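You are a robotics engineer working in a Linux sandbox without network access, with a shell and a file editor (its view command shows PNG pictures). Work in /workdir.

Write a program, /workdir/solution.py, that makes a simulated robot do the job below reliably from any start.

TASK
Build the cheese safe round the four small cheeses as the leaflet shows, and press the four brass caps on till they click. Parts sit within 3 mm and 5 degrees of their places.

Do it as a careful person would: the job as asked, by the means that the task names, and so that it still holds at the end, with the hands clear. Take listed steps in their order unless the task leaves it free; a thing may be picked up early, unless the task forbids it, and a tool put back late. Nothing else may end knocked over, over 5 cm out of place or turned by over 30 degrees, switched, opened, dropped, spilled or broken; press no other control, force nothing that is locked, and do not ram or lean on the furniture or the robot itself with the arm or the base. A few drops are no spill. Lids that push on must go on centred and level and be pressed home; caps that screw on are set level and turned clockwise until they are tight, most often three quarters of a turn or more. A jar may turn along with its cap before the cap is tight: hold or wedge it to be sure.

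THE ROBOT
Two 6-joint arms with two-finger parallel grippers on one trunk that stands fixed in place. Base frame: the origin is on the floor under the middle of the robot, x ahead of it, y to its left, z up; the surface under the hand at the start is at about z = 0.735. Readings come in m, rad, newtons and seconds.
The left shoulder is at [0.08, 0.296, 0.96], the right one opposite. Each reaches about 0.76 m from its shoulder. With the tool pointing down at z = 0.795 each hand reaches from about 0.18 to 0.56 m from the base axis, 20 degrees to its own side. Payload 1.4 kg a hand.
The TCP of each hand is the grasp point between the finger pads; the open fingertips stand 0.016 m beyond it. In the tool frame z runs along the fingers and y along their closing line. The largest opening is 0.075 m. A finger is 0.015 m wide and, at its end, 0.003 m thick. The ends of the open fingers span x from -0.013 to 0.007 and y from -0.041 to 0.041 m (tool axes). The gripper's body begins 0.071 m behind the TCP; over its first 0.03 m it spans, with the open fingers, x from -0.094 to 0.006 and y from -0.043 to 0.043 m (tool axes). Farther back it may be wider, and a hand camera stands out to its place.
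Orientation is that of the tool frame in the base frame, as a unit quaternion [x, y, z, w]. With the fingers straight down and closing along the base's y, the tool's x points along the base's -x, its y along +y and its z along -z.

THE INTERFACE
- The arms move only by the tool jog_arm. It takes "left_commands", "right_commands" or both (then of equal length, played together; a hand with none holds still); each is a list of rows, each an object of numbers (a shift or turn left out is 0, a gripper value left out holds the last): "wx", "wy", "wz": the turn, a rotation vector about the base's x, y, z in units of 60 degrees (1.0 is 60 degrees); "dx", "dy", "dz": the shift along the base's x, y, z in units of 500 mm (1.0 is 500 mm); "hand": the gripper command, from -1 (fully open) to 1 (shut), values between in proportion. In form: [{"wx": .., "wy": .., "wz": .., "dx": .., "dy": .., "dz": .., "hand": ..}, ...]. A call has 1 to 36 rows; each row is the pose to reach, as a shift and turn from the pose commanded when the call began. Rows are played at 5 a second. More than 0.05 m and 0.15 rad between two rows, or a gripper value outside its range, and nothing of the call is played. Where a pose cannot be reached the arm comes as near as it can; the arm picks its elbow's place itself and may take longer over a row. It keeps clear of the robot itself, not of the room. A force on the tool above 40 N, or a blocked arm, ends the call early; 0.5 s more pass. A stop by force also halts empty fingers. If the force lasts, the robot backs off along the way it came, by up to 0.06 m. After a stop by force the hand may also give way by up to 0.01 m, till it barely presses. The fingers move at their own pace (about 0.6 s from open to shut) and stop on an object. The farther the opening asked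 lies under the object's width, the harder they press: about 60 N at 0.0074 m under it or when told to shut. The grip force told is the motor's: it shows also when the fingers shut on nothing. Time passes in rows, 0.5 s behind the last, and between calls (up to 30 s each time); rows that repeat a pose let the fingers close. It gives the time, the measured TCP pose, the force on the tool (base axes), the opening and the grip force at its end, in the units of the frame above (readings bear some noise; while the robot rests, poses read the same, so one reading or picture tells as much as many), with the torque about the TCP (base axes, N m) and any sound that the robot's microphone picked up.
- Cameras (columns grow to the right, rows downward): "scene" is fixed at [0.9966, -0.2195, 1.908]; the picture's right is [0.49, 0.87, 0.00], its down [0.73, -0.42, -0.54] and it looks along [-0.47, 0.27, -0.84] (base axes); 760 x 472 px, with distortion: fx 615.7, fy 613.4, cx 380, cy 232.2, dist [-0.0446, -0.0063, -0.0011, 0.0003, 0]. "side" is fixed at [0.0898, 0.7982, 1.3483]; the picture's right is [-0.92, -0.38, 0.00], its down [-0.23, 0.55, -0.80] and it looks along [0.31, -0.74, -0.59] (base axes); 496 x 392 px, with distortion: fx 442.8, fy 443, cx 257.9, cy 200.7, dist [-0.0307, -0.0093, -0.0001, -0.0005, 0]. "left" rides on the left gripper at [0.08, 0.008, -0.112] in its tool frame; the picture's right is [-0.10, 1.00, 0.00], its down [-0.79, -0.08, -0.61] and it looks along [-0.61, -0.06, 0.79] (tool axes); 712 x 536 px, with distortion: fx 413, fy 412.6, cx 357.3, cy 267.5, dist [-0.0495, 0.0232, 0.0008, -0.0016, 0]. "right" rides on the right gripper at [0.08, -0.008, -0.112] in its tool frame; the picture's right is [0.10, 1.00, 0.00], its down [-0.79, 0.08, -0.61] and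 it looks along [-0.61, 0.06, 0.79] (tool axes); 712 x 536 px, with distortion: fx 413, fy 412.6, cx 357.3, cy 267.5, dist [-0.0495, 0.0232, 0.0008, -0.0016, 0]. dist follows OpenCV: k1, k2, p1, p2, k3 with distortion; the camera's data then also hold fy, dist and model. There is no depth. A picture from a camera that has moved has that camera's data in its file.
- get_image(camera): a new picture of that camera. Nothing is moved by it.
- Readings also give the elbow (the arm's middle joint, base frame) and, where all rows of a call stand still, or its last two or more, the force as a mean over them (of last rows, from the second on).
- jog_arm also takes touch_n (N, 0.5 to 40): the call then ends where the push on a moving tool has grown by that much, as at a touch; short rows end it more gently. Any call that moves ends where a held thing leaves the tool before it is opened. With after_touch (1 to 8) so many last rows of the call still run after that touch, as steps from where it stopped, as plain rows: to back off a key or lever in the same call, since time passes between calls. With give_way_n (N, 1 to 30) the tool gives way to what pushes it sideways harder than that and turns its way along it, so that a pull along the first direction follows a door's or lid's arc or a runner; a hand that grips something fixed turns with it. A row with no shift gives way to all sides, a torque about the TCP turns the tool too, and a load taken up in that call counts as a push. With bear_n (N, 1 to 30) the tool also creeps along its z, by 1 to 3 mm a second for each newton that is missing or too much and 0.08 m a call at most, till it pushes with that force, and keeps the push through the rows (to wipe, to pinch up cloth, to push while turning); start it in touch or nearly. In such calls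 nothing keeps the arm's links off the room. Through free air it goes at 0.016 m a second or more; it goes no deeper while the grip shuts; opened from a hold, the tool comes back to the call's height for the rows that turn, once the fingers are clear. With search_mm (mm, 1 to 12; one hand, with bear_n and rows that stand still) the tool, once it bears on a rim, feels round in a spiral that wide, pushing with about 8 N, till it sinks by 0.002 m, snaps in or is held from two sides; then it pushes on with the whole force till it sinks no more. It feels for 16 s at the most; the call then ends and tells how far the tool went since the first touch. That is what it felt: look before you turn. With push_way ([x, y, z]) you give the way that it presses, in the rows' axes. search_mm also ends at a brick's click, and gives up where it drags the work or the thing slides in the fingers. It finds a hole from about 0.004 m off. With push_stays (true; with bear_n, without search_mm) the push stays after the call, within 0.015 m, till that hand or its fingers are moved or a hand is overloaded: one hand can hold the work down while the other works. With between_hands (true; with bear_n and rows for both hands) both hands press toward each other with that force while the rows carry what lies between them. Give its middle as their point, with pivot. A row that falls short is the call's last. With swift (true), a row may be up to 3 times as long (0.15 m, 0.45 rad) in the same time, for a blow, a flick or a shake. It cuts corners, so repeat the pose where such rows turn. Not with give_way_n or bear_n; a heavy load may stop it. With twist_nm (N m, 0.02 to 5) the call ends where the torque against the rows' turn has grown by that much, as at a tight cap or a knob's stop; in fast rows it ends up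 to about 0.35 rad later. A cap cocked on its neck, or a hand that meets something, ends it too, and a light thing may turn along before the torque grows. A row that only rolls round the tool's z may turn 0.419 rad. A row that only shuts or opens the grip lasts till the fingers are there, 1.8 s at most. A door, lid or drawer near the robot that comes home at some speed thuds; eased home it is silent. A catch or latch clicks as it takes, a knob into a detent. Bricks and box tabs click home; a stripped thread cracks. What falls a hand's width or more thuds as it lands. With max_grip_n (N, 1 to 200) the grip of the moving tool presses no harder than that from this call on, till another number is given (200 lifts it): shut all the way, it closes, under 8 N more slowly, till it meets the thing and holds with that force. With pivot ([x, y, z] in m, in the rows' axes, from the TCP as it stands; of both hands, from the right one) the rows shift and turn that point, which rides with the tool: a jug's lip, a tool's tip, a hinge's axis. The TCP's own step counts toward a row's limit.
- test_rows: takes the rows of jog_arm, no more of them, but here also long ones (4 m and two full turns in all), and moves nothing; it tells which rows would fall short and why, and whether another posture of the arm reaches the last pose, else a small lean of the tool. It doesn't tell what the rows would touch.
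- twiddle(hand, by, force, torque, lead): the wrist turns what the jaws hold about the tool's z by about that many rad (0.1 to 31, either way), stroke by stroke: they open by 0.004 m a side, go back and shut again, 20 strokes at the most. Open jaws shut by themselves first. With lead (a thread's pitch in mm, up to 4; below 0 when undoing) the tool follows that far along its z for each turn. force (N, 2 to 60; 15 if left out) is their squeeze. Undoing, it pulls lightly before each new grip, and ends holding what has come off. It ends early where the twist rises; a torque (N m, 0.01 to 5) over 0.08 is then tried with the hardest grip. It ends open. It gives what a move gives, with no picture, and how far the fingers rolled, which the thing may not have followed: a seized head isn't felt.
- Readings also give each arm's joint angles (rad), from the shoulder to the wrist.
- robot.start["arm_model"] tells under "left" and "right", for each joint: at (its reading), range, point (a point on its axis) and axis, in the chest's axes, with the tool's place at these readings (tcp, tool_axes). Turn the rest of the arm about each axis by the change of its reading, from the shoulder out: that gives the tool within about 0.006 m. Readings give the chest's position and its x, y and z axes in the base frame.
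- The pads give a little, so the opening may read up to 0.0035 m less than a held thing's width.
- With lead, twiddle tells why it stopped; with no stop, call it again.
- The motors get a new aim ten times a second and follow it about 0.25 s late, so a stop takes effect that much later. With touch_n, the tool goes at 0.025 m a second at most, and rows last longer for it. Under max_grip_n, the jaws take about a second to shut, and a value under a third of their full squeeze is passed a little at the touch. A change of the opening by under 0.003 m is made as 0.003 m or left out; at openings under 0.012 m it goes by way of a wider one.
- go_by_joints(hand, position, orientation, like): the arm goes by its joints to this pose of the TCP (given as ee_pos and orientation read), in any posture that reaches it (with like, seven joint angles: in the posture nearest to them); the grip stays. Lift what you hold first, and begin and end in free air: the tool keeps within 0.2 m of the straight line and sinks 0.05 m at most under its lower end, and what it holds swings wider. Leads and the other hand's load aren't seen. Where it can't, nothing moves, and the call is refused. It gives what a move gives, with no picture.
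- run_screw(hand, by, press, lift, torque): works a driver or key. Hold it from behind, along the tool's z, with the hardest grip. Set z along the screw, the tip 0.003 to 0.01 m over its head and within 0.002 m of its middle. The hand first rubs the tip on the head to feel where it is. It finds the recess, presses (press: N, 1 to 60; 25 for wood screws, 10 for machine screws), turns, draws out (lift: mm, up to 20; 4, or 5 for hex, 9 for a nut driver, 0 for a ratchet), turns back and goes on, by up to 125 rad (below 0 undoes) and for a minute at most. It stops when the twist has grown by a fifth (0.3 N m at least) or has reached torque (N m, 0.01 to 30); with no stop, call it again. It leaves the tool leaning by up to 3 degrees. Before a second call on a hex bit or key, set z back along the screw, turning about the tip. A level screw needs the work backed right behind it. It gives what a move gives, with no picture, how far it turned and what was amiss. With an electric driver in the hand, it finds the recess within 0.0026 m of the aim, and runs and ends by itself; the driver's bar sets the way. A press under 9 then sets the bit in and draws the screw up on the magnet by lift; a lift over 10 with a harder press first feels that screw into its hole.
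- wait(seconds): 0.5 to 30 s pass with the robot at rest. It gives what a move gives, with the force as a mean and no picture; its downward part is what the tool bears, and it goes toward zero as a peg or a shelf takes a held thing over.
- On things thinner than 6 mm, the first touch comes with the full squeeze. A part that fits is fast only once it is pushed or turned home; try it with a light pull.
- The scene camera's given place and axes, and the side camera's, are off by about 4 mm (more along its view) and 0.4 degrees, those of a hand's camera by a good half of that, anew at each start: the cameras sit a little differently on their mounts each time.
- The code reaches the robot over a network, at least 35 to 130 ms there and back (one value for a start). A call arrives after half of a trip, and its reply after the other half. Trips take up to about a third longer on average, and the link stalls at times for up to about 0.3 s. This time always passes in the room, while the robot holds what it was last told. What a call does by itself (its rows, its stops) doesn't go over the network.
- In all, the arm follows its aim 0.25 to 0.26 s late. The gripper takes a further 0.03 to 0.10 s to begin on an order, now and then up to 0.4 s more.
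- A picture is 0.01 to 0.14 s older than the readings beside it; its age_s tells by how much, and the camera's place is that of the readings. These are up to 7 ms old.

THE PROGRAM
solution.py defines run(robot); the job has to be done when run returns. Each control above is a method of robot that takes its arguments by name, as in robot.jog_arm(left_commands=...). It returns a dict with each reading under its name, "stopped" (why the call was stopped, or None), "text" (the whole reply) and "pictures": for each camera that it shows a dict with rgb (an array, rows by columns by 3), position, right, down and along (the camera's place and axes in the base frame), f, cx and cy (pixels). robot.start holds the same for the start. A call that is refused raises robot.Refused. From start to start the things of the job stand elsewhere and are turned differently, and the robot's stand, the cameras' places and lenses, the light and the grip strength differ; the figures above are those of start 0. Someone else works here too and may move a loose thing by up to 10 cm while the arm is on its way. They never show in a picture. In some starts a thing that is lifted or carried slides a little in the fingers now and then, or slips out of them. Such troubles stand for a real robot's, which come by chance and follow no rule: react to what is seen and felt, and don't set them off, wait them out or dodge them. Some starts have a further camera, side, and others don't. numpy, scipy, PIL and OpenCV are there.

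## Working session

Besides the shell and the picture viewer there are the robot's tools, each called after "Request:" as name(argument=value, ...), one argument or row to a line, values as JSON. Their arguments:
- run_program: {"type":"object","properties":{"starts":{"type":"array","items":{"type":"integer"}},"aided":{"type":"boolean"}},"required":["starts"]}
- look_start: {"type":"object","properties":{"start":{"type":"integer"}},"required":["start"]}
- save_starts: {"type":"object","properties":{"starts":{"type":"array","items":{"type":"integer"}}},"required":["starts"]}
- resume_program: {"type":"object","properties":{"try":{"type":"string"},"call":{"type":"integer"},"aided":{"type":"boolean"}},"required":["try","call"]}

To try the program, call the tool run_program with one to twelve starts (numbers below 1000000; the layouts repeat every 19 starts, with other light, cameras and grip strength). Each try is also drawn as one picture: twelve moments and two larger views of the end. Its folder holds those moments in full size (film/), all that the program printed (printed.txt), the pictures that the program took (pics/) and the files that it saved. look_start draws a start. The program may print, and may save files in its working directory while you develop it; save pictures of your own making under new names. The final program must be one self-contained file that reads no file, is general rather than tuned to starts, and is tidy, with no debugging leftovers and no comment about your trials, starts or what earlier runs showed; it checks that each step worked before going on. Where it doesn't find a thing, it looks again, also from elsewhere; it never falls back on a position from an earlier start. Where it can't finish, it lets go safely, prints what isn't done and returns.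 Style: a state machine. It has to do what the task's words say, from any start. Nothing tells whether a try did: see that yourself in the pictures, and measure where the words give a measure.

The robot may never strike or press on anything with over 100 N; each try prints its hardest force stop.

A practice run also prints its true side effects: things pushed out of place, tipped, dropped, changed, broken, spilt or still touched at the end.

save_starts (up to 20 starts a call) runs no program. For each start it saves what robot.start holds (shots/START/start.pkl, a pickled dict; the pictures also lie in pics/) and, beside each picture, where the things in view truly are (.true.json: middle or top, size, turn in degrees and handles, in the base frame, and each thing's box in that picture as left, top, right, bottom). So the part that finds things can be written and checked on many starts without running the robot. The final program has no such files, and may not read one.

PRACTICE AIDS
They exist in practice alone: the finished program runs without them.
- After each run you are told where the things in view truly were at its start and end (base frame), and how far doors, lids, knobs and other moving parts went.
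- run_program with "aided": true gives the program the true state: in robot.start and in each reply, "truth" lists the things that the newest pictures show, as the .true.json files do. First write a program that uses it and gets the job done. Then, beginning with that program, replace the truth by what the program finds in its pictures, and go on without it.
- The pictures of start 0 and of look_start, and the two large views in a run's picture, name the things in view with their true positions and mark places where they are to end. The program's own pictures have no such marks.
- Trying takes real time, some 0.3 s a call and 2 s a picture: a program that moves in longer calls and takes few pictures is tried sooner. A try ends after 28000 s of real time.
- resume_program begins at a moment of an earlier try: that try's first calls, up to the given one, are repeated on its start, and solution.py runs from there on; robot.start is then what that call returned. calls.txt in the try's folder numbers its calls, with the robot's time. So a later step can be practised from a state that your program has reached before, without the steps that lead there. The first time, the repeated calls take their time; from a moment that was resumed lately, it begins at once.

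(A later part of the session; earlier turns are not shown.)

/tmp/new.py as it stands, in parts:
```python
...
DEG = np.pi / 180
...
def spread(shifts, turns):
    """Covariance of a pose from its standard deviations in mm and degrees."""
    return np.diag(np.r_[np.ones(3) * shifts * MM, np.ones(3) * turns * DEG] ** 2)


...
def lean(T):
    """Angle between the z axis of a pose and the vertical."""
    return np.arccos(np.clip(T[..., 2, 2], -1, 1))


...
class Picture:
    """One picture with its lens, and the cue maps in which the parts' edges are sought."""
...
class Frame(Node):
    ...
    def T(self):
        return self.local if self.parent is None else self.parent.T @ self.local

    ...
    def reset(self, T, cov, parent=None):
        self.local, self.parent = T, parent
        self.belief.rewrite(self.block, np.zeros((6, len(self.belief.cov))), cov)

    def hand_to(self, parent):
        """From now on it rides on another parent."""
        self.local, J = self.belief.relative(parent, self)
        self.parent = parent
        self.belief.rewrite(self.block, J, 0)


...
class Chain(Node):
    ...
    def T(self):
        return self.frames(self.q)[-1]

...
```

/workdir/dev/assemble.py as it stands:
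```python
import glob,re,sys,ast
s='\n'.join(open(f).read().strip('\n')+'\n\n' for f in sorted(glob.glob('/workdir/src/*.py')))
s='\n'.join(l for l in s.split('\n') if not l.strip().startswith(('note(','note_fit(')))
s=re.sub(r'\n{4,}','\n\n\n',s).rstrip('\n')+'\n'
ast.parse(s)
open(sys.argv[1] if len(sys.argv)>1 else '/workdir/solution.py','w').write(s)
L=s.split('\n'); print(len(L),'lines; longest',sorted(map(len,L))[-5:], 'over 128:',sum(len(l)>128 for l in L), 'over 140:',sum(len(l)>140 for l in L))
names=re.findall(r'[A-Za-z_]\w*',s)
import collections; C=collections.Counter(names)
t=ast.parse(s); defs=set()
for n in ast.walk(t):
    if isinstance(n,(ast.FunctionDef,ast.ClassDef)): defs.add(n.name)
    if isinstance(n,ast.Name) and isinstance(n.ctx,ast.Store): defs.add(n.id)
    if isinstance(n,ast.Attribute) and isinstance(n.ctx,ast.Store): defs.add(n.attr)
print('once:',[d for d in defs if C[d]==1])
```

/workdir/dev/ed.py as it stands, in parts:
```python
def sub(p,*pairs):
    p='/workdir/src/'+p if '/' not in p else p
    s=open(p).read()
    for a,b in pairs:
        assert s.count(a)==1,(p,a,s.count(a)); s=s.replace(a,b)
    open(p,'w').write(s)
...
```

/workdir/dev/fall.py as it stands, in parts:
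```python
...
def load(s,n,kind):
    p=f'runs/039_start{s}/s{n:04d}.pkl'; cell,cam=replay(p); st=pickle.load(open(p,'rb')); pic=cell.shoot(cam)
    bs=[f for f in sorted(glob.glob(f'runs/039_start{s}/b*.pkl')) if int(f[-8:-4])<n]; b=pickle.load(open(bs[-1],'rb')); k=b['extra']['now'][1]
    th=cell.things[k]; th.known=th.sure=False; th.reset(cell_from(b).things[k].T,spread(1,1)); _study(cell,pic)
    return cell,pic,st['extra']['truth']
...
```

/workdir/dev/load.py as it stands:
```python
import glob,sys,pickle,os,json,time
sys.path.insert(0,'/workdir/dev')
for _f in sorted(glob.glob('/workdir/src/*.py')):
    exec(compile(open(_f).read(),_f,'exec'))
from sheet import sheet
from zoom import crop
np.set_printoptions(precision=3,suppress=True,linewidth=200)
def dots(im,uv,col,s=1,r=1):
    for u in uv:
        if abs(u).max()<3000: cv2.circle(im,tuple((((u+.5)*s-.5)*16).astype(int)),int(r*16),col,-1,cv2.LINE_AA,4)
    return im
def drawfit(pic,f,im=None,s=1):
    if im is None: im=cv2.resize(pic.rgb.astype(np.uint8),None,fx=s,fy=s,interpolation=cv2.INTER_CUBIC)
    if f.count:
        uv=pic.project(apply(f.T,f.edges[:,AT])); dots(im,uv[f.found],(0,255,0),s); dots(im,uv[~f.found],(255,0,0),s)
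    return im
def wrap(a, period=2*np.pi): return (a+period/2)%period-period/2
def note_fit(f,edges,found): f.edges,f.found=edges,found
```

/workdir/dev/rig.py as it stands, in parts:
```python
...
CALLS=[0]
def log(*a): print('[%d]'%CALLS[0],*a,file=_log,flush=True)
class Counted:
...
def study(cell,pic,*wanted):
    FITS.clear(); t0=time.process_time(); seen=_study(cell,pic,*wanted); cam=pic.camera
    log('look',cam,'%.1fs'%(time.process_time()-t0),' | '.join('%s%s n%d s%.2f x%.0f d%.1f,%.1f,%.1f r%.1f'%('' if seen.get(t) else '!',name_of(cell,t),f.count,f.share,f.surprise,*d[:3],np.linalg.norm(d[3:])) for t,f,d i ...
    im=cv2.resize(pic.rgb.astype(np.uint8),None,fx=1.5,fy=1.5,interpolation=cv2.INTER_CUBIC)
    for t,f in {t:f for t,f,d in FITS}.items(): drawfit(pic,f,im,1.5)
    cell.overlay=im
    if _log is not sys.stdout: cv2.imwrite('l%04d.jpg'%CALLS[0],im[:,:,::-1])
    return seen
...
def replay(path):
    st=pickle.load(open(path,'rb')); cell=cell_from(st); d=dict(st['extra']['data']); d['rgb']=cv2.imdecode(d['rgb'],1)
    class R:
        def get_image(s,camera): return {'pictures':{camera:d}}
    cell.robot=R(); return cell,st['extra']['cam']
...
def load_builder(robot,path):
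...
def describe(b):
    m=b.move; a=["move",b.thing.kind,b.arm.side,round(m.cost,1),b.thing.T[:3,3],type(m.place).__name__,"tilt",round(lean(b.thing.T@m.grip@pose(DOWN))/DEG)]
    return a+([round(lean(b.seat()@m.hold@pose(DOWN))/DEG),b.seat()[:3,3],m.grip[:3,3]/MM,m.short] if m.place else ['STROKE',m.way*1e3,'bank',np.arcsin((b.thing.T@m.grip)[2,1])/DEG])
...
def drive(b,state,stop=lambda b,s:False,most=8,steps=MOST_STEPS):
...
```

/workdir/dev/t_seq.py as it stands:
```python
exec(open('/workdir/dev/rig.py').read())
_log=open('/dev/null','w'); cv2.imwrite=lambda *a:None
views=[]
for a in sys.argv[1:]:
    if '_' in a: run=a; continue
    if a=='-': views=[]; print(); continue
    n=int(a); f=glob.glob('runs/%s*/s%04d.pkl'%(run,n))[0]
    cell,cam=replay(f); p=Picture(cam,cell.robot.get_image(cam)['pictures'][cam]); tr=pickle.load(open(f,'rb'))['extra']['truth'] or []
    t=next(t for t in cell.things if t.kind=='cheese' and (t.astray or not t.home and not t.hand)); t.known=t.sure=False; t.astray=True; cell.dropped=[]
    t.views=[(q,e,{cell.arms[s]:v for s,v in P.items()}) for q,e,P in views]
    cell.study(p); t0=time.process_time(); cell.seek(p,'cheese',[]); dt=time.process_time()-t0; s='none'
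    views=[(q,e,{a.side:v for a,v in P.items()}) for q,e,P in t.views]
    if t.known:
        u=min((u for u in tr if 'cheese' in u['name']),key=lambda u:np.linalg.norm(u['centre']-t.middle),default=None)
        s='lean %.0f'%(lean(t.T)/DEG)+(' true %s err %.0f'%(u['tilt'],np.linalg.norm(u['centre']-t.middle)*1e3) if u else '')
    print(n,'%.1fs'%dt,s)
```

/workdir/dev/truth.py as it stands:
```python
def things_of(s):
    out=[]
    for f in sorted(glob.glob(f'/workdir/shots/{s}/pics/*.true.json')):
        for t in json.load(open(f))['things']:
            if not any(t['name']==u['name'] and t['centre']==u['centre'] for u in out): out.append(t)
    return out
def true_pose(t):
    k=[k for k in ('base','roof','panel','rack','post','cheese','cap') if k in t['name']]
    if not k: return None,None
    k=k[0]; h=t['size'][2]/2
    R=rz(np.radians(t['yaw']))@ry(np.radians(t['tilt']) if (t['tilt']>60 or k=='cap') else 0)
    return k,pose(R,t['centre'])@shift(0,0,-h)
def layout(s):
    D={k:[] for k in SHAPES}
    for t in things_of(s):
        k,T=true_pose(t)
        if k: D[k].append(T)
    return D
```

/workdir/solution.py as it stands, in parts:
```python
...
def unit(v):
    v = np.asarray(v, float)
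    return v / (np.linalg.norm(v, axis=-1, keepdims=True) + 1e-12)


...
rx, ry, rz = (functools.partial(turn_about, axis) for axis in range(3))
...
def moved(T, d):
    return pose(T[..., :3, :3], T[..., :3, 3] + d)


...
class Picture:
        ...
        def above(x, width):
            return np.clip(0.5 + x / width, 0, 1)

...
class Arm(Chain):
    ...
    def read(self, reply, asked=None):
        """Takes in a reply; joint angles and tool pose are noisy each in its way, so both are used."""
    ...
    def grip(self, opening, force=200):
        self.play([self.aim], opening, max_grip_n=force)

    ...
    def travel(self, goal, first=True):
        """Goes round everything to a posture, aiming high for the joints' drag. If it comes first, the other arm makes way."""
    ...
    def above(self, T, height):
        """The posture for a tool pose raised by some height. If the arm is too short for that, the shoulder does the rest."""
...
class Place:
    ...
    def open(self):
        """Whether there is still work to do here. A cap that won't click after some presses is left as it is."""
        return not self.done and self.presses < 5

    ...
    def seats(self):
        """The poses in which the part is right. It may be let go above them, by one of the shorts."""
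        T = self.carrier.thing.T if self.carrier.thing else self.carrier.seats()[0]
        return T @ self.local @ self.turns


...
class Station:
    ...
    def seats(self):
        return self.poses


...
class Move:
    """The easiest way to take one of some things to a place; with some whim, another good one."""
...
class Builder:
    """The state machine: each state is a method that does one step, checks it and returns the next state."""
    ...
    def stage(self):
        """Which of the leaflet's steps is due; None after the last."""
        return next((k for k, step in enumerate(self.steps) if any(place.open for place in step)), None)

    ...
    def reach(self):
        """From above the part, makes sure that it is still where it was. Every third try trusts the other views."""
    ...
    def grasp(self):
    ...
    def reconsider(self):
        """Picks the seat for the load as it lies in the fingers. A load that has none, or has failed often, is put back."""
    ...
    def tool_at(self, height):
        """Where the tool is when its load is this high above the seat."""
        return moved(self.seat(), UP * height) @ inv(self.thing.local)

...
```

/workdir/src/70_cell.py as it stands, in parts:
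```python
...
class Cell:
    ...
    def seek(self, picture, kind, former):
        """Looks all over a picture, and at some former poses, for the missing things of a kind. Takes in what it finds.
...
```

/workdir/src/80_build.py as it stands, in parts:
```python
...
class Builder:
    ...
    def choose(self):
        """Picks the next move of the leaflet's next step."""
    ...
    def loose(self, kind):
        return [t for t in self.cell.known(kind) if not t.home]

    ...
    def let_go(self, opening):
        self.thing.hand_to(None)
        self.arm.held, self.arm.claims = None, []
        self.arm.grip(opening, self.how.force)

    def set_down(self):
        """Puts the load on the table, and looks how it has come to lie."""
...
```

View /workdir/v/a.png

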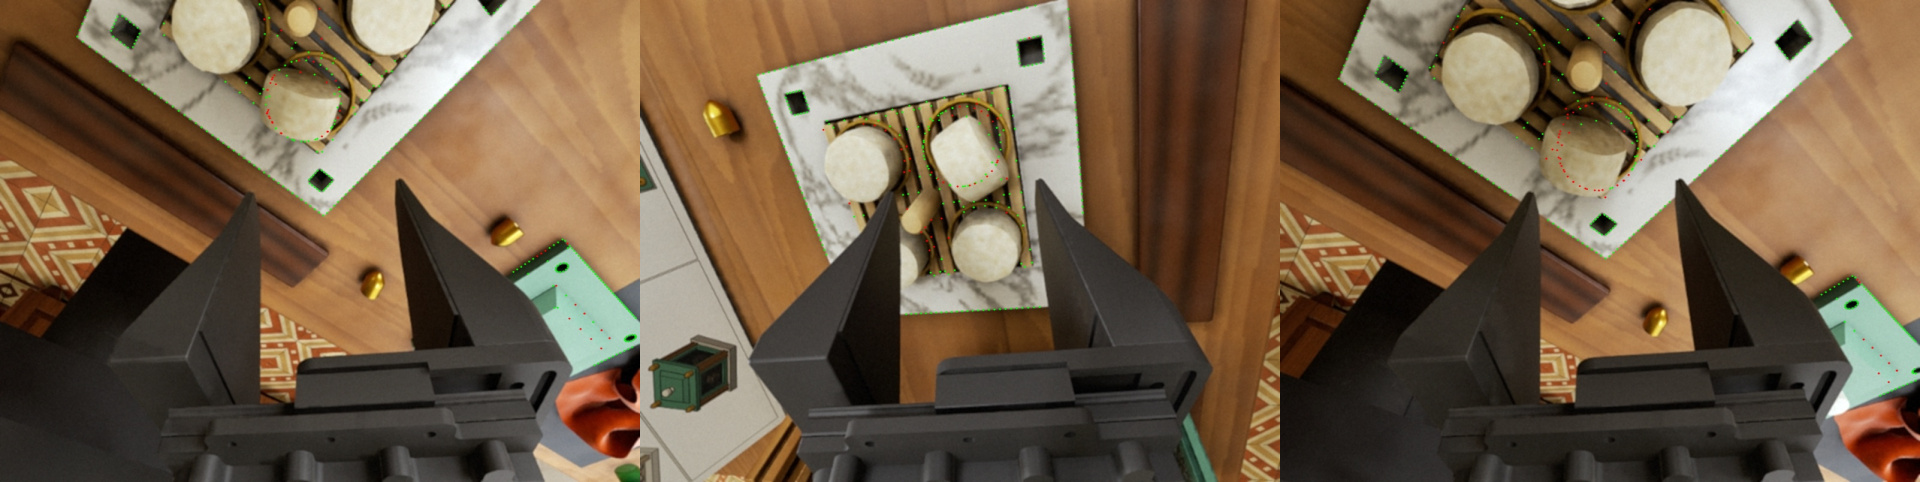

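```bash
cd /workdir && cat > /tmp/e.py <<'EOF'
import sys; sys.path.insert(0,'/workdir/dev')
from ed import *
sub('80_build.py',('''            thing.hand_to(None)
            arm.held, self.resume = None, self.inspect if over and isinstance(self.move.place, Place) else self.survey
            if self.resume == self.survey:
''','''            thing.hand_to(None)
            guided = over and isinstance(self.move.place, Place) and thing.kind != "cheese"     # a cheese may have toppled
            arm.held, self.resume = None, self.inspect if guided else self.survey
            if not guided:
'''))
EOF
python3 /tmp/e.py; sed -i 's/t=next(t for t in cell.things if t.kind==.cheese. and (t.astray or not t.home and not t.hand)); t.known/t=next((t for t in cell.things if t.kind=="cheese" and (t.astray or not t.home and not t.hand)),None) or cell.known("cheese")[3]; t.known/' dev/t_seq.py; python3 dev/t_seq.py 061_ 361 364 369; sed -n '/^def drive/,/^def [a-z]/p' dev/rig.py | head -30; ls runs/061_*/b03[45]*; sed -n 355,360p runs/061_*/calls.txt | cut -c1-200
```

```text
361 2.6s lean 94 true 93 err 4
364 2.5s lean 85 true 93 err 3
369 2.5s lean 91 true 93 err 3
def drive(b,state,stop=lambda b,s:False,most=8,steps=MOST_STEPS):
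    for _ in range(steps):
        save_builder(b,state); log('==',state.__name__)
        if stop(b,state): return
        try: state=state()
        except Trouble as e:
            log('TROUBLE',e); print('T',CALLS[0],str(e)[:60]); b.mishaps+=1; b.retries+=1; state=b.recover
        b.weary=b.mishaps>=most
        if state is None or b.weary and not (b.arm and b.arm.held) or b.mishaps>most+8: break
    log('== end'); b.finish()
def compare(cell,n):
runs/061_start918273/b0341.pkl
runs/061_start918273/b0343.pkl
runs/061_start918273/b0358.pkl
runs/061_start918273/b0359.pkl
355 674.8 s jog_arm
356 676.2 s jog_arm
357 677.6 s jog_arm
358 677.6 s get_image
359 679.3 s jog_arm
360 679.4 s get_image
```

```bash
cd /workdir && cat > dev/x_drop2.py <<'EOF'
exec(open('/workdir/dev/rig.py').read())
SEED,N,FROM=7,7,'061_start918273/b0358.pkl'
def run(robot):
    b,state=load_builder(robot,FROM); cell=b.cell; rng=np.random.default_rng(SEED)
    Builder.finish=lambda s:None
    def truth():
        r=cell.robot.get_image(camera='scene'); return [(np.round(u['centre'],3).tolist(),u['tilt']) for u in r['truth'] if 'cheese' in u['name']]
    for k in range(N):
        if k:
            others=[p for p in b.steps[1] if p.thing]; place=others[rng.integers(len(others))]; t=place.thing
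            b.move=m=Move(cell,[t],place); b.arm,b.thing,b.how=m.arm,t,m.how
            s=b.reach(); 
            if s!=b.grasp: print('no reach'); return
            b.grasp(); b.reconsider(); arm=b.arm
            out=unit((place.seats()[0]-place.carrier.thing.T)[:3,3]*(1,1,0)); way=rz(rng.uniform(-2.2,2.2))@out*rng.uniform(.008,.035)
            arm.travel(arm.above(moved(b.tool_at(0.03),way),0.015)); arm.grip(b.how.ajar); b.resume=b.reconsider
            arm.grip(0.056)
            print('drop',k,truth()); log('DROP',k); b.retries=1; b.mishaps=0
        c0=CALLS[0]
        drive(b,b.recover,lambda b,s:b.stage()!=1 or CALLS[0]>c0+130,most=6)
        print('  ->',b.stage(),CALLS[0]-c0,'calls',truth())
        if b.stage()==1: return
EOF
cp dev/x_drop2.py solution.py
```

```text
(no output)
```

Request:
resume_program(
  try="061_start918273",
  call=358,
  aided=true,
)

```text
start 918273: the program ran to its end; ended at 1144 s after 193 calls; force stops 0; side effects: none; picture: runs/062_start918273/film.png
truly, at the start (base frame, m): marble base middle [0.482, 0.047, 0.749], turned -90.0 degrees; grooved post middle [0.613, 0.35, 0.815], turned -93.0 degrees; grooved post middle [0.611, 0.298, 0.815], turned -93.0 degrees; grooved post middle [0.608, 0.246, 0.815], turned -93.0 degrees; grooved post middle [0.606, 0.194, 0.815], turned -93.0 degrees; slatted rack middle [0.571, -0.136, 0.759], turned -90.0 degrees; small round cheese middle [0.353, 0.105, 0.756], turned -151.0 degrees; small round cheese middle [0.44, 0.175, 0.748], turned -174.0 degrees; small round cheese middle [0.305, 0.174, 0.756], turned 83.0 degrees; small round cheese middle [0.33, -0.058, 0.756], turned 120.0 degrees; mesh panel middle [0.333, 0.287, 0.794], turned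 -90.0 degrees; mesh panel middle [0.383, 0.287, 0.794], turned -90.0 degrees; mesh panel middle [0.433, 0.287, 0.794], turned -90.0 degrees; mesh panel middle [0.483, 0.287, 0.794], turned -90.0 degrees; green roof middle [0.408, -0.308, 0.759], turned 89.0 degrees; brass acorn cap middle [0.36, -0.129, 0.744], turned 23.0 degrees
truly, at the end (base frame, m): marble base middle [0.482, 0.047, 0.749], turned -90.0 degrees; grooved post middle [0.613, 0.35, 0.815], turned -93.0 degrees; grooved post middle [0.611, 0.298, 0.815], turned -93.0 degrees; grooved post middle [0.608, 0.246, 0.815], turned -93.0 degrees; grooved post middle [0.606, 0.194, 0.815], turned -93.0 degrees; slatted rack middle [0.482, 0.047, 0.781], turned -89.0 degrees; small round cheese middle [0.37, 0.104, 0.757], turned 18.0 degrees; small round cheese middle [0.451, 0.014, 0.78], turned 80.0 degrees; small round cheese middle [0.511, 0.077, 0.78], turned 171.0 degrees; small round cheese middle [0.508, -0.001, 0.783], turned 136.0 degrees; mesh panel middle [0.333, 0.287, 0.794], turned -90.0 degrees; mesh panel middle [0.383, 0.287, 0.794], turned -90.0 degrees; mesh panel middle [0.433, 0.287, 0.794], turned -90.0 degrees; mesh panel middle [0.483, 0.287, 0.794], turned -90.0 degrees; green roof middle [0.408, -0.308, 0.759], turned 89.0 degrees; brass acorn cap middle [0.36, -0.129, 0.744], turned 23.0 degrees
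T 394 the cheese sits askew
  -> 2 69 calls [([0.37, 0.104, 0.757], 119), ([0.451, 0.014, 0.78], 180), ([0.511, 0.078, 0.78], 0), ([0.512, 0.017, 0.78], 0)]
drop 1 [([0.37, 0.104, 0.757], 119), ([0.451, 0.014, 0.78], 180), ([0.487, 0.087, 0.783], 0), ([0.512, 0.017, 0.78], 0)]
  -> 2 54 calls [([0.37, 0.104, 0.757], 119), ([0.451, 0.014, 0.78], 180), ([0.511, 0.077, 0.78], 0), ([0.512, 0.017, 0.78], 0)]
drop 2 [([0.37, 0.104, 0.757], 119), ([0.451, 0.014, 0.78], 180), ([0.511, 0.077, 0.78], 0), ([0.508, -0.001, 0.783], 0)]
  -> 1 35 calls [([0.37, 0.104, 0.757], 119), ([0.451, 0.014, 0.78], 180), ([0.511, 0.077, 0.78], 0), ([0.508, -0.001, 0.783], 0)]
```

```bash
cd /workdir && cp dev/final_051.py solution.py; grep -h "DROP\|found\|again\|TROUBLE\|move \|reach \|overview" runs/062_*/log*.txt | cut -c1-130 | head -90
```

```text
[360]   found cheese [0.45 0.01 0.78] 1.21
[362]   again cheese [0.45 0.01 0.78]
[362]   found cheese [0.46 0.01 0.78] 1.41
[362] move cheese left 0.7 [0.46 0.01 0.77] Place tilt 7 5 [0.45 0.01 0.77] [ 0.  0. 24.] 0.0
[365] reach True True 1.4 1.7
[394] TROUBLE the cheese sits askew
[395] move cheese left 0.6 [0.45 0.01 0.77] Place tilt 4 2 [0.45 0.01 0.77] [ 0.  0. 24.] 0.0
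[398] reach True True 0.1 0.1
[431] reach True True 0.0 0.2
[443] DROP 1
[445]   found cheese [0.37 0.1  0.76] 1.36
[447]   again cheese [0.37 0.1  0.76]
[447]   found cheese [0.49 0.08 0.78] 1.61
[449]   again cheese [0.49 0.08 0.78]
[449]   found cheese [0.49 0.08 0.78] 1.67
[449] move cheese left 1.8 [0.49 0.08 0.77] Station tilt 18 19 [ 0.42 -0.12  0.73] [ 0.  0. 24.] 0.001
[452] reach True True 1.4 2.7
[465]   found cheese [ 0.42 -0.12  0.75] 1.4
[467]   again cheese [ 0.42 -0.12  0.75]
[467]   found cheese [ 0.42 -0.12  0.75] 1.69
[467] move cheese left 0.7 [ 0.42 -0.12  0.74] Place tilt 8 9 [0.51 0.07 0.77] [ 0.  0. 24.] 0.0
[470] reach True True 4.2 1.1
[503] reach True True 0.1 0.1
[515] DROP 2
[517]   found cheese [0.37 0.1  0.75] 1.44
[519]   again cheese [0.37 0.1  0.76]
[519]   found cheese [0.37 0.1  0.76] 1.48
[519] == overview
[524]   again cheese [0.37 0.1  0.76]
[524]   found cheese [0.37 0.1  0.76] 1.37
[528]   again cap [ 0.63 -0.02  0.74]
[528]   found cap [ 0.63 -0.02  0.74] 1.65
[528] == overview
[534]   again cheese [0.37 0.1  0.76]
[534]   found cheese [0.37 0.1  0.76] 1.21
[538]   again cheese [0.37 0.1  0.76]
[538]   found cheese [0.37 0.1  0.76] 1.33
[540]   again cap [ 0.63 -0.02  0.74]
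[540]   found cap [ 0.63 -0.03  0.74] 1.47
[540] == overview
[546]   again cheese [0.37 0.1  0.76]
[546]   found cheese [0.37 0.1  0.76] 1.38
[550]   again cap [ 0.63 -0.03  0.74]
[550]   found cap [ 0.63 -0.03  0.74] 1.41
[550] == overview
```

```bash
cd /workdir && python3 - <<'EOF'
import glob,pickle,numpy as np
for f in sorted(glob.glob('runs/062_*/s0*.pkl')):
    n=int(f[-8:-4])
    if n>430: break
    tr=pickle.load(open(f,'rb'))['extra']['truth'] or []
    print(n,[(np.round(u['centre'],3).tolist(),u['tilt']) for u in tr if 'cheese' in u['name']][:2])
EOF
awk -F'[][]' '$2>=362 && $2<=396' runs/062_*/log*.txt | grep -v "look\|offset" | cut -c1-200
```

```text
360 [([0.37, 0.104, 0.757], 119), ([0.455, 0.015, 0.78], 180)]
362 [([0.37, 0.104, 0.757], 119), ([0.455, 0.015, 0.78], 180)]
365 [([0.37, 0.104, 0.757], 119), ([0.455, 0.015, 0.78], 180)]
367 [([0.37, 0.104, 0.757], 119), ([0.455, 0.015, 0.78], 180)]
371 [([0.37, 0.104, 0.757], 119), ([0.455, 0.014, 0.812], 180)]
373 [([0.37, 0.104, 0.757], 119), ([0.453, 0.012, 0.819], 178)]
376 [([0.37, 0.104, 0.757], 119), ([0.452, 0.013, 0.804], 178)]
377 [([0.37, 0.104, 0.757], 119), ([0.452, 0.013, 0.804], 178)]
380 [([0.37, 0.104, 0.757], 119), ([0.454, 0.014, 0.788], 177)]
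381 [([0.37, 0.104, 0.757], 119), ([0.454, 0.014, 0.788], 177)]
385 [([0.37, 0.104, 0.757], 119), ([0.451, 0.013, 0.78], 179)]
386 [([0.37, 0.104, 0.757], 119), ([0.451, 0.013, 0.78], 179)]
389 [([0.37, 0.104, 0.757], 119), ([0.451, 0.014, 0.78], 180)]
390 [([0.37, 0.104, 0.757], 119), ([0.451, 0.014, 0.78], 180)]
392 [([0.37, 0.104, 0.757], 119), ([0.451, 0.014, 0.78], 180)]
394 [([0.37, 0.104, 0.757], 119), ([0.451, 0.014, 0.78], 180)]
398 [([0.37, 0.104, 0.757], 119), ([0.451, 0.014, 0.78], 180)]
400 [([0.37, 0.104, 0.757], 119), ([0.451, 0.014, 0.78], 180)]
404 [([0.37, 0.104, 0.757], 119), ([0.451, 0.014, 0.812], 179)]
406 [([0.37, 0.104, 0.757], 119), ([0.452, 0.011, 0.82], 178)]
408 [([0.37, 0.104, 0.757], 119), ([0.451, 0.012, 0.801], 178)]
409 [([0.37, 0.104, 0.757], 119), ([0.451, 0.012, 0.801], 178)]
414 [([0.37, 0.104, 0.757], 119), ([0.457, 0.015, 0.791], 178)]
418 [([0.37, 0.104, 0.757], 119), ([0.454, 0.015, 0.789], 178)]
422 [([0.37, 0.104, 0.757], 119), ([0.451, 0.014, 0.781], 179)]
425 [([0.37, 0.104, 0.757], 119), ([0.451, 0.014, 0.78], 180)]
427 [([0.37, 0.104, 0.757], 119), ([0.451, 0.014, 0.78], 180)]
[362]   again cheese [0.45 0.01 0.78]
[362]   found cheese [0.46 0.01 0.78] 1.41
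[362] == survey
[362] == choose
[362] move cheese left 0.7 [0.46 0.01 0.77] Place tilt 7 5 [0.45 0.01 0.77] [ 0.  0. 24.] 0.0
[362] == reach
[365] reach True True 1.4 1.7
[365] == grasp
[369] grasp miss [1.25 0.75 0.43] opening 39.3
[371] in hand [-0.96  0.34 -1.18  0.28  0.43  0.55]
[371] == reconsider
[371] reconsider Place [0.45 0.01 0.77] 18 0.0
[371] == carry
[377] doubt 0.24801274771170617
[377] == lower
[381] miss [0.58 0.07 0.01] 6.0
[382] nod [ 0.49  0.26 -1.67] [-2.82  2.25  0.34]
[382] == press_home
[383] press [-0.98 -2.07  0.62  0.12  0.57  0.38] [ 1.88 -1.67  1.83]
[386] == release
[388] == inspect
[394] TROUBLE the cheese sits askew
[394] == recover
[395] == choose
[395] move cheese left 0.6 [0.45 0.01 0.77] Place tilt 4 2 [0.45 0.01 0.77] [ 0.  0. 24.] 0.0
[395] == reach
```

```bash
cd /workdir && sed -n 125,260p src/75_plan.py; cat > dev/t_ring.py <<'EOF'
exec(open('/workdir/dev/rig.py').read())
cv2.imwrite=lambda *a:None
class R: start=None; Refused=Exception
b,state=load_builder(R(),'061_start918273/b0359.pkl'); cell=b.cell; t=b.thing
c,cam=replay('runs/061_start918273/s0364.pkl'); p=Picture(cam,c.robot.get_image(cam)['pictures'][cam]); u=c.things[cell.things.index(t)]
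u.known=u.sure=False; u.astray=True; c.study(p); c.seek(p,'cheese',[])
t.hand_to(None); t.reset(u.T,spread(1,2)); t.shape=u.shape; t.astray=True; print(t.middle,lean(t.T)/DEG)
s=b.choose(); print(s.__name__, b.move and describe(b))
b,state=load_builder(R(),'062_start918273/b0519.pkl'); cell=b.cell
t=b.loose('cheese')[0]; print(t.middle,lean(t.T)/DEG,t.T[:3,2],b.choose().__name__)
EOF
python3 dev/t_ring.py
```

```text
def lying_cap_grips(yaws):
    """Across the cap or end to end, with the fingertips just off the table. The jaws may be askew to it, and banked."""
    tips = hand_balls(34)[hand_balls(34)[:, 2] > 0]
    for yaw, bank, tilt in itertools.product(yaws, (-12, 0, 12), range(-40, 66, 5)):
        square = 90 * round(yaw / 90)
        T = pose(rx(bank * DEG) @ ry(-tilt * DEG) @ DOWN, (0, 0, 0.009)) @ shift(0, 0, -0.009)
        low = placed(T, tips)
        T = moved(T, UP * max(0, 0.002 - (low[:, 2] - low[:, 3]).min()))
        held = T @ shift(0, apply(inv(T), (0, 0, 0.009))[1], 0)
        frames = [inv(LYING["cap"]) @ pose(rz(a * DEG), (0.001 if square % 180 else -0.002, 0, 0)) for a in (yaw, square)]
        if square % 180 == 0 or bank == 0 and abs(yaw - square) <= 10:
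            cost = (tilt / 60) ** 2 + (bank / 18) ** 2 + abs(yaw - square) / 20 + square % 180 / 90
            yield frames[0] @ T, frames[1] @ held, cost


def lying_cheese_grips(tilts):
    """Across a cheese that lies on its side. Either face may become its top."""
    for yaw, tilt, flip in itertools.product((0, np.pi), tilts, (np.eye(4), pose(rx(np.pi), (0, 0, 0.026)))):
        grip = inv(LYING["cheese"]) @ tool_pose((0, 0, 0.0205), yaw, tilt * DEG) @ shift(0, 0, -0.011)
        yield grip, flip @ grip, (tilt / 60) ** 2


def turning_grips():
    """For a post that lies and only has to be turned round on the table."""
    for (grip, _, cost), roll in itertools.product(upright_grips(1, ALONG_POST, range(50, 131, 20)), about_z(2)):
        yield grip @ roll, grip @ roll, cost - (lean(grip @ pose(DOWN)) / 45 / DEG) ** 2 + 4 * grip[2, 2] ** 2


def raking_grips():
    """For a thing at the origin: the fingers lie over it, and their tips reach down beyond it."""
    tips = hand_balls(12)[hand_balls(12)[:, 2] > 0.012]
    for tilt, roll, short in itertools.product(range(20, 73, 4), range(-90, 91, 30), (0, 0.01, 0.02)):
        T = tool_pose((0, 0, 0), 0, tilt * DEG) @ pose(rz(roll * DEG))
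        ends = placed(T, tips)
        low = ends[ends[:, 2] < ends[:, 2].min() + 0.005]
        way = 0.02 - short - low[:, 0].mean(), -low[:, 1].mean(), 0.008 + short / 5 - low[:, 2].min()
        for grip in about_z(24) @ moved(T, way):
            yield grip, grip, (tilt / 40) ** 2 + abs(roll) / 120 + short / 0.004


def along_panel(xs):
    return [(x, 107, abs(x) / 30) for x in xs]


ALONG_POST = [(x, z, abs(z - 85) / 60 - x / 14) for x in (0, -7) for z in range(40, 116, 15)]
HANDLING = {
    "rack": Handling(14, 60, 10, 35, upright_grips(24, [(0, 38, 0), (0, 43, 0.4)], range(-20, 66, 7))),
    "cheese": Handling(40.5, 2, 8, 35, [*upright_grips(24, [(0, 24, 0)], range(-30, 55, 7)),
                                        *upright_grips(36, [(-6, 25, 1)], range(38, 55, 4))]),
    "lying cheese": Handling(40.5, 2, 8, 35, lying_cheese_grips(range(-54, 55, 3))),
    "post": Handling(22, 60, 9, 40, [*upright_grips(4, [(0, 105, 0), (0, 90, 0)], range(-20, 81, 10)),
                                     *upright_grips(4, [(0, 72, 0.1), (0, 55, 0.4)], range(30, 81, 10))]),
    "panel": Handling(12, 60, 10, 35, upright_grips(2, along_panel(range(-40, 41, 20)), range(-30, 81, 10))),
    "roof": Handling(26, 60, 10, 35, upright_grips(24, [(0, 41, 0)], range(-20, 51, 10))),
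    "cap": Handling(18, 60, 8, 35, upright_grips(24, [(0, 21, 0)], range(-20, 51, 10))),
    "lying cap": Handling(18, 60, 8, 35, lying_cap_grips((0, 180))),
    "awkward cap": Handling(18, 7, 9, 35, lying_cap_grips([a + b for a in range(0, 360, 90) for b in range(-20, 21, 10)])),
    "fallen post": Handling(22, 60, 8, 45, upright_grips(4, ALONG_POST, range(-20, 91, 10))),
    "awkward post": Handling(22, 60, 8, 45, turning_grips()),
    "fallen panel": Handling(12, 60, 6, 45, [
        *upright_grips(2, along_panel(range(-45, 46, 15)), range(-60, 81, 10)),
        *upright_grips(2, [(-56, z, 1.5) for z in range(45, 106, 12)], range(20, 91, 10))]),
    "far cap": Handling(12, 60, 0, 35, raking_grips()),
}


def handling(kind, T, roughly=False):
    """How to grip a part that lies at T; roughly, if it only has to get to another spot on the table."""
    if kind in LYING and lean(T) > 1:
        return HANDLING["awkward cap" if roughly and kind == "cap" else "lying " + kind]
    if kind in FALLEN and lean(T) > 0.15:
        return HANDLING["awkward post" if roughly and kind == "post" else "fallen " + kind]
    return HANDLING[kind]


def awkwardness(arm, T, opening, ignore=(), need=1.5 * MM):
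    """For tool poses: nought if easy, more near the joints' limits and near things, infinite if impossible."""
    q, spare = arm.joints_for(T, 2)
    cost, ok = np.full(len(T), np.inf), spare > 0.05 * (need > 0)
    if ok.any():
        gap = arm.room(q[ok], opening, False, (arm.other, *ignore), 0.025)
        tight = (np.clip(0.01 - gap, 0, 1) / 0.007) ** 2 + (0.025 - gap) * 15
        cost[ok] = np.where(gap > need, tight, np.inf) + (np.clip(0.35 - spare[ok], 0, 1) / 0.2) ** 2 + 0.1 * q[ok, 4] ** 2
    return cost


def along(arm, T, ways, opening, ignore, cost, need=1.5 * MM):
    """The mean awkwardness of tool poses that are moved in each of some ways, added to a cost."""
    cost = np.zeros(T.shape[:-2]) + cost
    for way in ways:
        ok = np.isfinite(cost)
        if ok.any():
            cost[ok] += awkwardness(arm, moved(T, way)[ok], opening, ignore, need) / len(ways)
    return cost


def cost_to_take(arm, thing, how, T, ks=slice(None)):
    """For a part at each of the poses T, the cost of taking it with each grip."""
    T = T[..., None, :, :] @ how.grips[ks]
    return along(arm, T, (0, way_off(T) * (how.lift + 0.015), UP * how.lift * 0.7), how.wide, [thing], how.costs[ks])


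def cost_to_put(arm, thing, how, place, holds, bias=0.0):
    """For each hold: the cost of the easiest seat, which one that is, and how far above it the hand lets go.
    Before the thing is in the hand, there has to be some room to spare."""
    seats, (hover, need) = place.seats(), (0.006, -MM) if arm.held else (HOVER, 1.5 * MM)
    T, tilt = seats[:, None] @ holds, lean(seats[0] @ holds @ pose(DOWN))
    ways = UP * (place.entry + hover), UP * max(place.entry, place.shorts[-1])
    above = along(arm, T, ways, how.ajar, [thing], bias + 0.3 * tilt ** 2, need)
    cost = np.vstack([along(arm, T, [UP * short], how.ajar, [thing], above, need) + short / place.fall
                      for short in place.shorts])
    best = cost.argmin(0)
    return cost.min(0), best % len(seats), place.shorts[best // len(seats)]


def easiest(cost, count):
    return np.argsort(cost)[:min(count, np.isfinite(cost).sum())]


class Move:
    """The easiest way to take one of some things to a place; with some whim, another good one."""

    def __init__(self, cell, things, place, bias=0.0, whim=0.0):
        self.cost, self.place = np.inf, place
        for thing, arm in itertools.product(things, cell.arms.values()):
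            how = handling(thing.kind, thing.T, isinstance(place, Station))
            take = cost_to_take(arm, thing, how, thing.T) + cell.rng.uniform(0, whim, len(how.grips))
            ks = easiest(take, 100)
            if len(ks):
                put, turns, shorts = cost_to_put(arm, thing, how, place, how.holds[ks], bias)
                k = np.argmin(take[ks] + put)
                if take[ks[k]] + put[k] < self.cost:
                    self.cost, self.thing, self.arm, self.how = take[ks[k]] + put[k], thing, arm, how
                    self.grip, self.hold, self.turn, self.short = how.grips[ks[k]], how.holds[ks[k]], turns[k], shorts[k]

    def revise(self, places):
[359] look left 0.1s base0 n172 s0.99 x1 d0.3,0.4,-0.1 r0.1 | !rack0 n141 s0.60 x0 d0.0,-0.0,0.0 r0.0
[359]   found cheese [0.45 0.02 0.79] 1.27
[0.45 0.02 0.79] 85.32337883263348
[359] move cheese left 1.9 [0.44 0.01 0.78] Place tilt 53 42 [0.45 0.01 0.77] [-7.36  0.    4.83] 0.0
reach ['move', 'cheese', 'left', np.float64(1.9), array([0.44, 0.01, 0.78]), 'Place', 'tilt', 53, 42, array([0.45, 0.01, 0.77]), array([-7.36,  0.  ,  4.83]), np.float64(0.0)]
[0.37 0.1  0.76] 59.330874612238446 [-0.65 -0.57  0.51] overview
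```

```bash
cd /workdir && python3 dev/assemble.py && cp solution.py dev/final_063.py && rm -rf dev/src_063 && cp -r src dev/src_063 && python3 -m pyflakes solution.py 2>&1 | head; grep -n -i "open(\|pickle\|truth\|trial\|\bstart [0-9]\|debug\|note(" solution.py | head; diff <(cat dev/final_051.py) solution.py | grep '^>' | cut -c1-140; python3 dev/t.py 4 2>&1 | tail -3
```

```text
2721 lines; longest [128, 128, 128, 128, 128] over 128: 0 over 140: 0
once: []
python3.13: No module named pyflakes
1915:    def open(self):
> def unevenness(picture, middles, others=()):
>     """For points in the camera's axes: how the brightness varies round each, where some other bodies don't hide it.
>     It is below 1 on a cheese, and above on the rack's slats or where too little shows."""
>     P = middles.reshape(-1, 1, 3) + spots(*[np.arange(-12, 13, 3) * MM] * 2, 0)
>     shown = picture.shows(P) & ~hidden(others, P.reshape(-1, 3)).reshape(P.shape[:2])
>     light = np.where(shown, pick(picture.cues(0)[LIGHT], picture.project(P)), np.nan).reshape(-1, 9, 9)
>     steps = np.maximum(np.abs(np.diff(light, axis=1))[:, :, 1:], np.abs(np.diff(light, axis=2))[:, 1:]).reshape(-1, 64)
>     count = np.isfinite(steps).sum(1)
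>     return np.where(count > 15, np.sort(steps)[np.arange(len(steps)), (0.7 * count).astype(int)], np.inf)
> 
> 
>         self.tries = 3                              # how many more seeds are fitted than things are sought
>     def seeds(self, picture, eye, blockers):
>         free = unexplained(picture, eye, [(T, shape.solids) for T, shape in blockers])
>         return self.peaks(grid, scores)
> 
>     def peaks(self, grid, scores):
>         """The best poses that lie apart, from the scores for each yaw at some spots."""
> class Perched(Clue):
>     """A cheese that has come down on the base or the rack.
>     It is sought as an even blob with an edge all round; the base's own edges don't count for that."""
> 
>     def __init__(self, rest, tilt):
>         super().__init__(SHAPES["shaded cheese"], 3, [0], (), moved(rest, UP * 0.031), (2.5, tilt), worth=1.08, rare=True)
>         self.tries = 8
> 
>     def seeds(self, picture, eye, blockers):
>         below = (SHAPES["base"], SHAPES["rack"])
>         free = unexplained(picture, eye, [(T, shape.solids) for T, shape in blockers if shape not in below])
>         base = next(T for T, shape in blockers if shape is below[0])
>         grid = apply(base, spots(*[np.arange(-0.084, 0.085, self.step)] * 2, 0))
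>         middles = apply(inv(eye), grid + UP * apply(self.rest, self.shape.middle)[2])
>         rings = [picture.project(middles[:, None] + circle(r, 0, ANY, count=16)[:, AT]) for r in range(6, 29, 2)]
>         steps = np.linalg.norm(np.diff([np.log(pick(picture.rgb, uv) + 12) for uv in rings], axis=0), axis=-1)
>         edges, novel = below[0].edges, np.ones_like(free)
>         ends = [picture.project(apply(inv(eye) @ base, edges[:, AT] + s * edges[:, ALONG])) for s in (-0.005, 0.005)]
>         cv2.polylines(novel, list(np.clip(np.stack(ends, 1), -1e4, 1e4).astype(np.int32)), False, 0, 9)
>         counted = np.minimum(steps[5:] / 0.2, [0.3 + 0.7 * pick(novel, (a + b) / 2) for a, b in zip(rings[5:], rings[6:])])
>         edge, inside = counted.max(0).mean(1), np.minimum(steps[:4].max(0) / 0.3, 1).mean(1)
>         even = picture.shows(middles, 20) & (unevenness(picture, middles) < 1) & (pick(free, rings[2]).mean(1) > 0.7)
>         return self.peaks(grid, ((edge - 0.5 * inside) * even)[None])
> 
> 
>     leaning = pose(ry(np.pi / 4), (-0.009, 0, 0.013))
>                    *(Clue(SHAPES["cheese"], 5, [0], [(hoop(9, 24), PALE, 1), (hoop(36, 20), PALE, -0.8)],
>                           rest, (2, 8), 0.45, 1.05, rare=True) for rest in (LYING["cheese"], leaning)),
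>                    Perched(np.eye(4), 8), Perched(LYING["cheese"], 5)],
>         At the start and after a stop of either arm, both are only guessed."""
>                 self.other.lose_aim()
>          SHAPES["cheese"]: (range(0, 360, 24), 10), SHAPES["shaded cheese"]: (range(0, 180, 20), 9),
>          SHAPES["leaflet"]: ((-4, 0, 4), 3)}
>         self.fallen = False                                 # a post or panel that has got away, and may lie in any way
>         self.views = []                                     # the last few looks for it since it got away
>     def allows(self, picture, thing, T):
>         """Whether a thing may be at T in the camera's axes. By its outline alone, an empty ring would pass for a cheese."""
>         if thing.kind != "cheese" or thing.hand:
>             return True
>         others = [(inv(other) @ self.cameras[picture.camera].T, shape) for other, shape in self.blockers(thing)]
>         return bool(unevenness(picture, apply(T, thing.shape.middle), others)[0] < 1)
> 
>             return fit.share * (fit.surprise < 30) * self.allows(picture, thing, fit.T)
>         if shape in (SHAPES["bare cap"], SHAPES["cheese"], SHAPES["shaded cheese"]) and lean(seed) < 0.5:
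>     def remember(self, thing, picture):
>         view = picture, self.cameras[picture.camera].T, {arm: arm.q for arm in self.arms.values()}
>         thing.views = thing.views[-4:] + [view]
> 
>     def scenes(self, thing):
>         return [(picture, eye, self.blockers(None, postures)) for picture, eye, postures in thing.views]
> 
>     def support(self, scenes, clue, T, presumed):
>         """The share of its edges that some scenes show of a shape at T; near a presumed share where few are in sight."""
>         fits = [Fit(picture, self.sight(picture, eye, clue.shape, blockers), inv(eye) @ T, clue.doubt(T, 3, 3),
>                     self.rng, clue.shape.rough) for picture, eye, blockers in scenes]
>         return (sum(fit.count * fit.share for fit in fits) + 40 * presumed) / (sum(fit.count for fit in fits) + 40)
> 
>         """Looks all over a picture, and at some former poses, for the missing things of a kind. Takes in what it finds.
>         A cheese that has tumbled looks much like the marble, so the earlier looks for it have to agree."""
>         scenes = self.scenes(missing[0])
>         if kind == "cheese" and missing[0].astray and picture.camera in SIDES:
>             self.remember(missing[0], picture)
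>             seeds = clue.seeds(picture, eye, blockers)
>             for score, seed in sorted(seeds, key=lambda seed: -seed[0])[:len(missing) + len(former) + clue.tries]:
>                 if merit > 0.55 and merit + 0.5 * score > clue.worth and self.allows(picture, missing[0], inv(eye) @ T):
>                     agreed = self.support(scenes, clue, T, 0.69) - 0.69
>                     if agreed > -0.015:
>                         found.append((merit + 0.5 * score + 2 * agreed, T, clue))
>         thing.shape = thing.shape if thing.kind == "cheese" else SHAPES[thing.kind]
>         thing.sure, thing.glances, thing.views = True, 0, []
>         thing.fallen, thing.glances = thing.kind in FALLEN, 0
> 
>     def disbelieve(self, thing):
>         """What was taken for a thing may be something else; the spot counts against later guesses."""
>         self.dropped += [(thing.kind, thing.middle)] * 3
>         self.lose(thing)
>         thing.astray, thing.views = True, []
>             self.remember(thing, picture)
>         scenes = self.scenes(thing)
>         rated = [(self.support(scenes, clue, T, 0), T) for T in poses]
>         rated += [(self.support(scenes, clue, T, 0) + 0.04, T) for T in (thing.T, *haunts)]
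>             thing.known = True
>             self.disbelieve(thing)
>             thing.sure = thing.sure and not (thing.astray and thing.kind in LYING)
>             if thing.astray and thing.kind == "cheese":
>                 self.cell.disbelieve(thing)
>                 self.cell.misplace(thing)
>                 self.resume = self.survey
>             guided = over and isinstance(self.move.place, Place) and thing.kind != "cheese"     # a cheese may have toppled
>             arm.held, self.resume = None, self.inspect if guided else self.survey
>             if not guided:
[762] == end
The cheese safe is built.
93.95162630081177 4608 [763]
```

```bash
cd /workdir && python3 -c "
import random
random.seed(20270101); L=list(range(19)); random.shuffle(L)
print([19*random.randrange(60,52000)+l for l in L], L)"; cmp solution.py dev/final_063.py
```

```text
[195022, 155441, 380548, 666114, 70748, 570185, 914461, 253392, 478989, 628467, 842024, 194455, 69089, 6843, 742305, 683145, 400459, 891126, 258702] [6, 2, 16, 12, 11, 14, 10, 8, 18, 4, 1, 9, 5, 3, 13, 0, 15, 7, 17]
```

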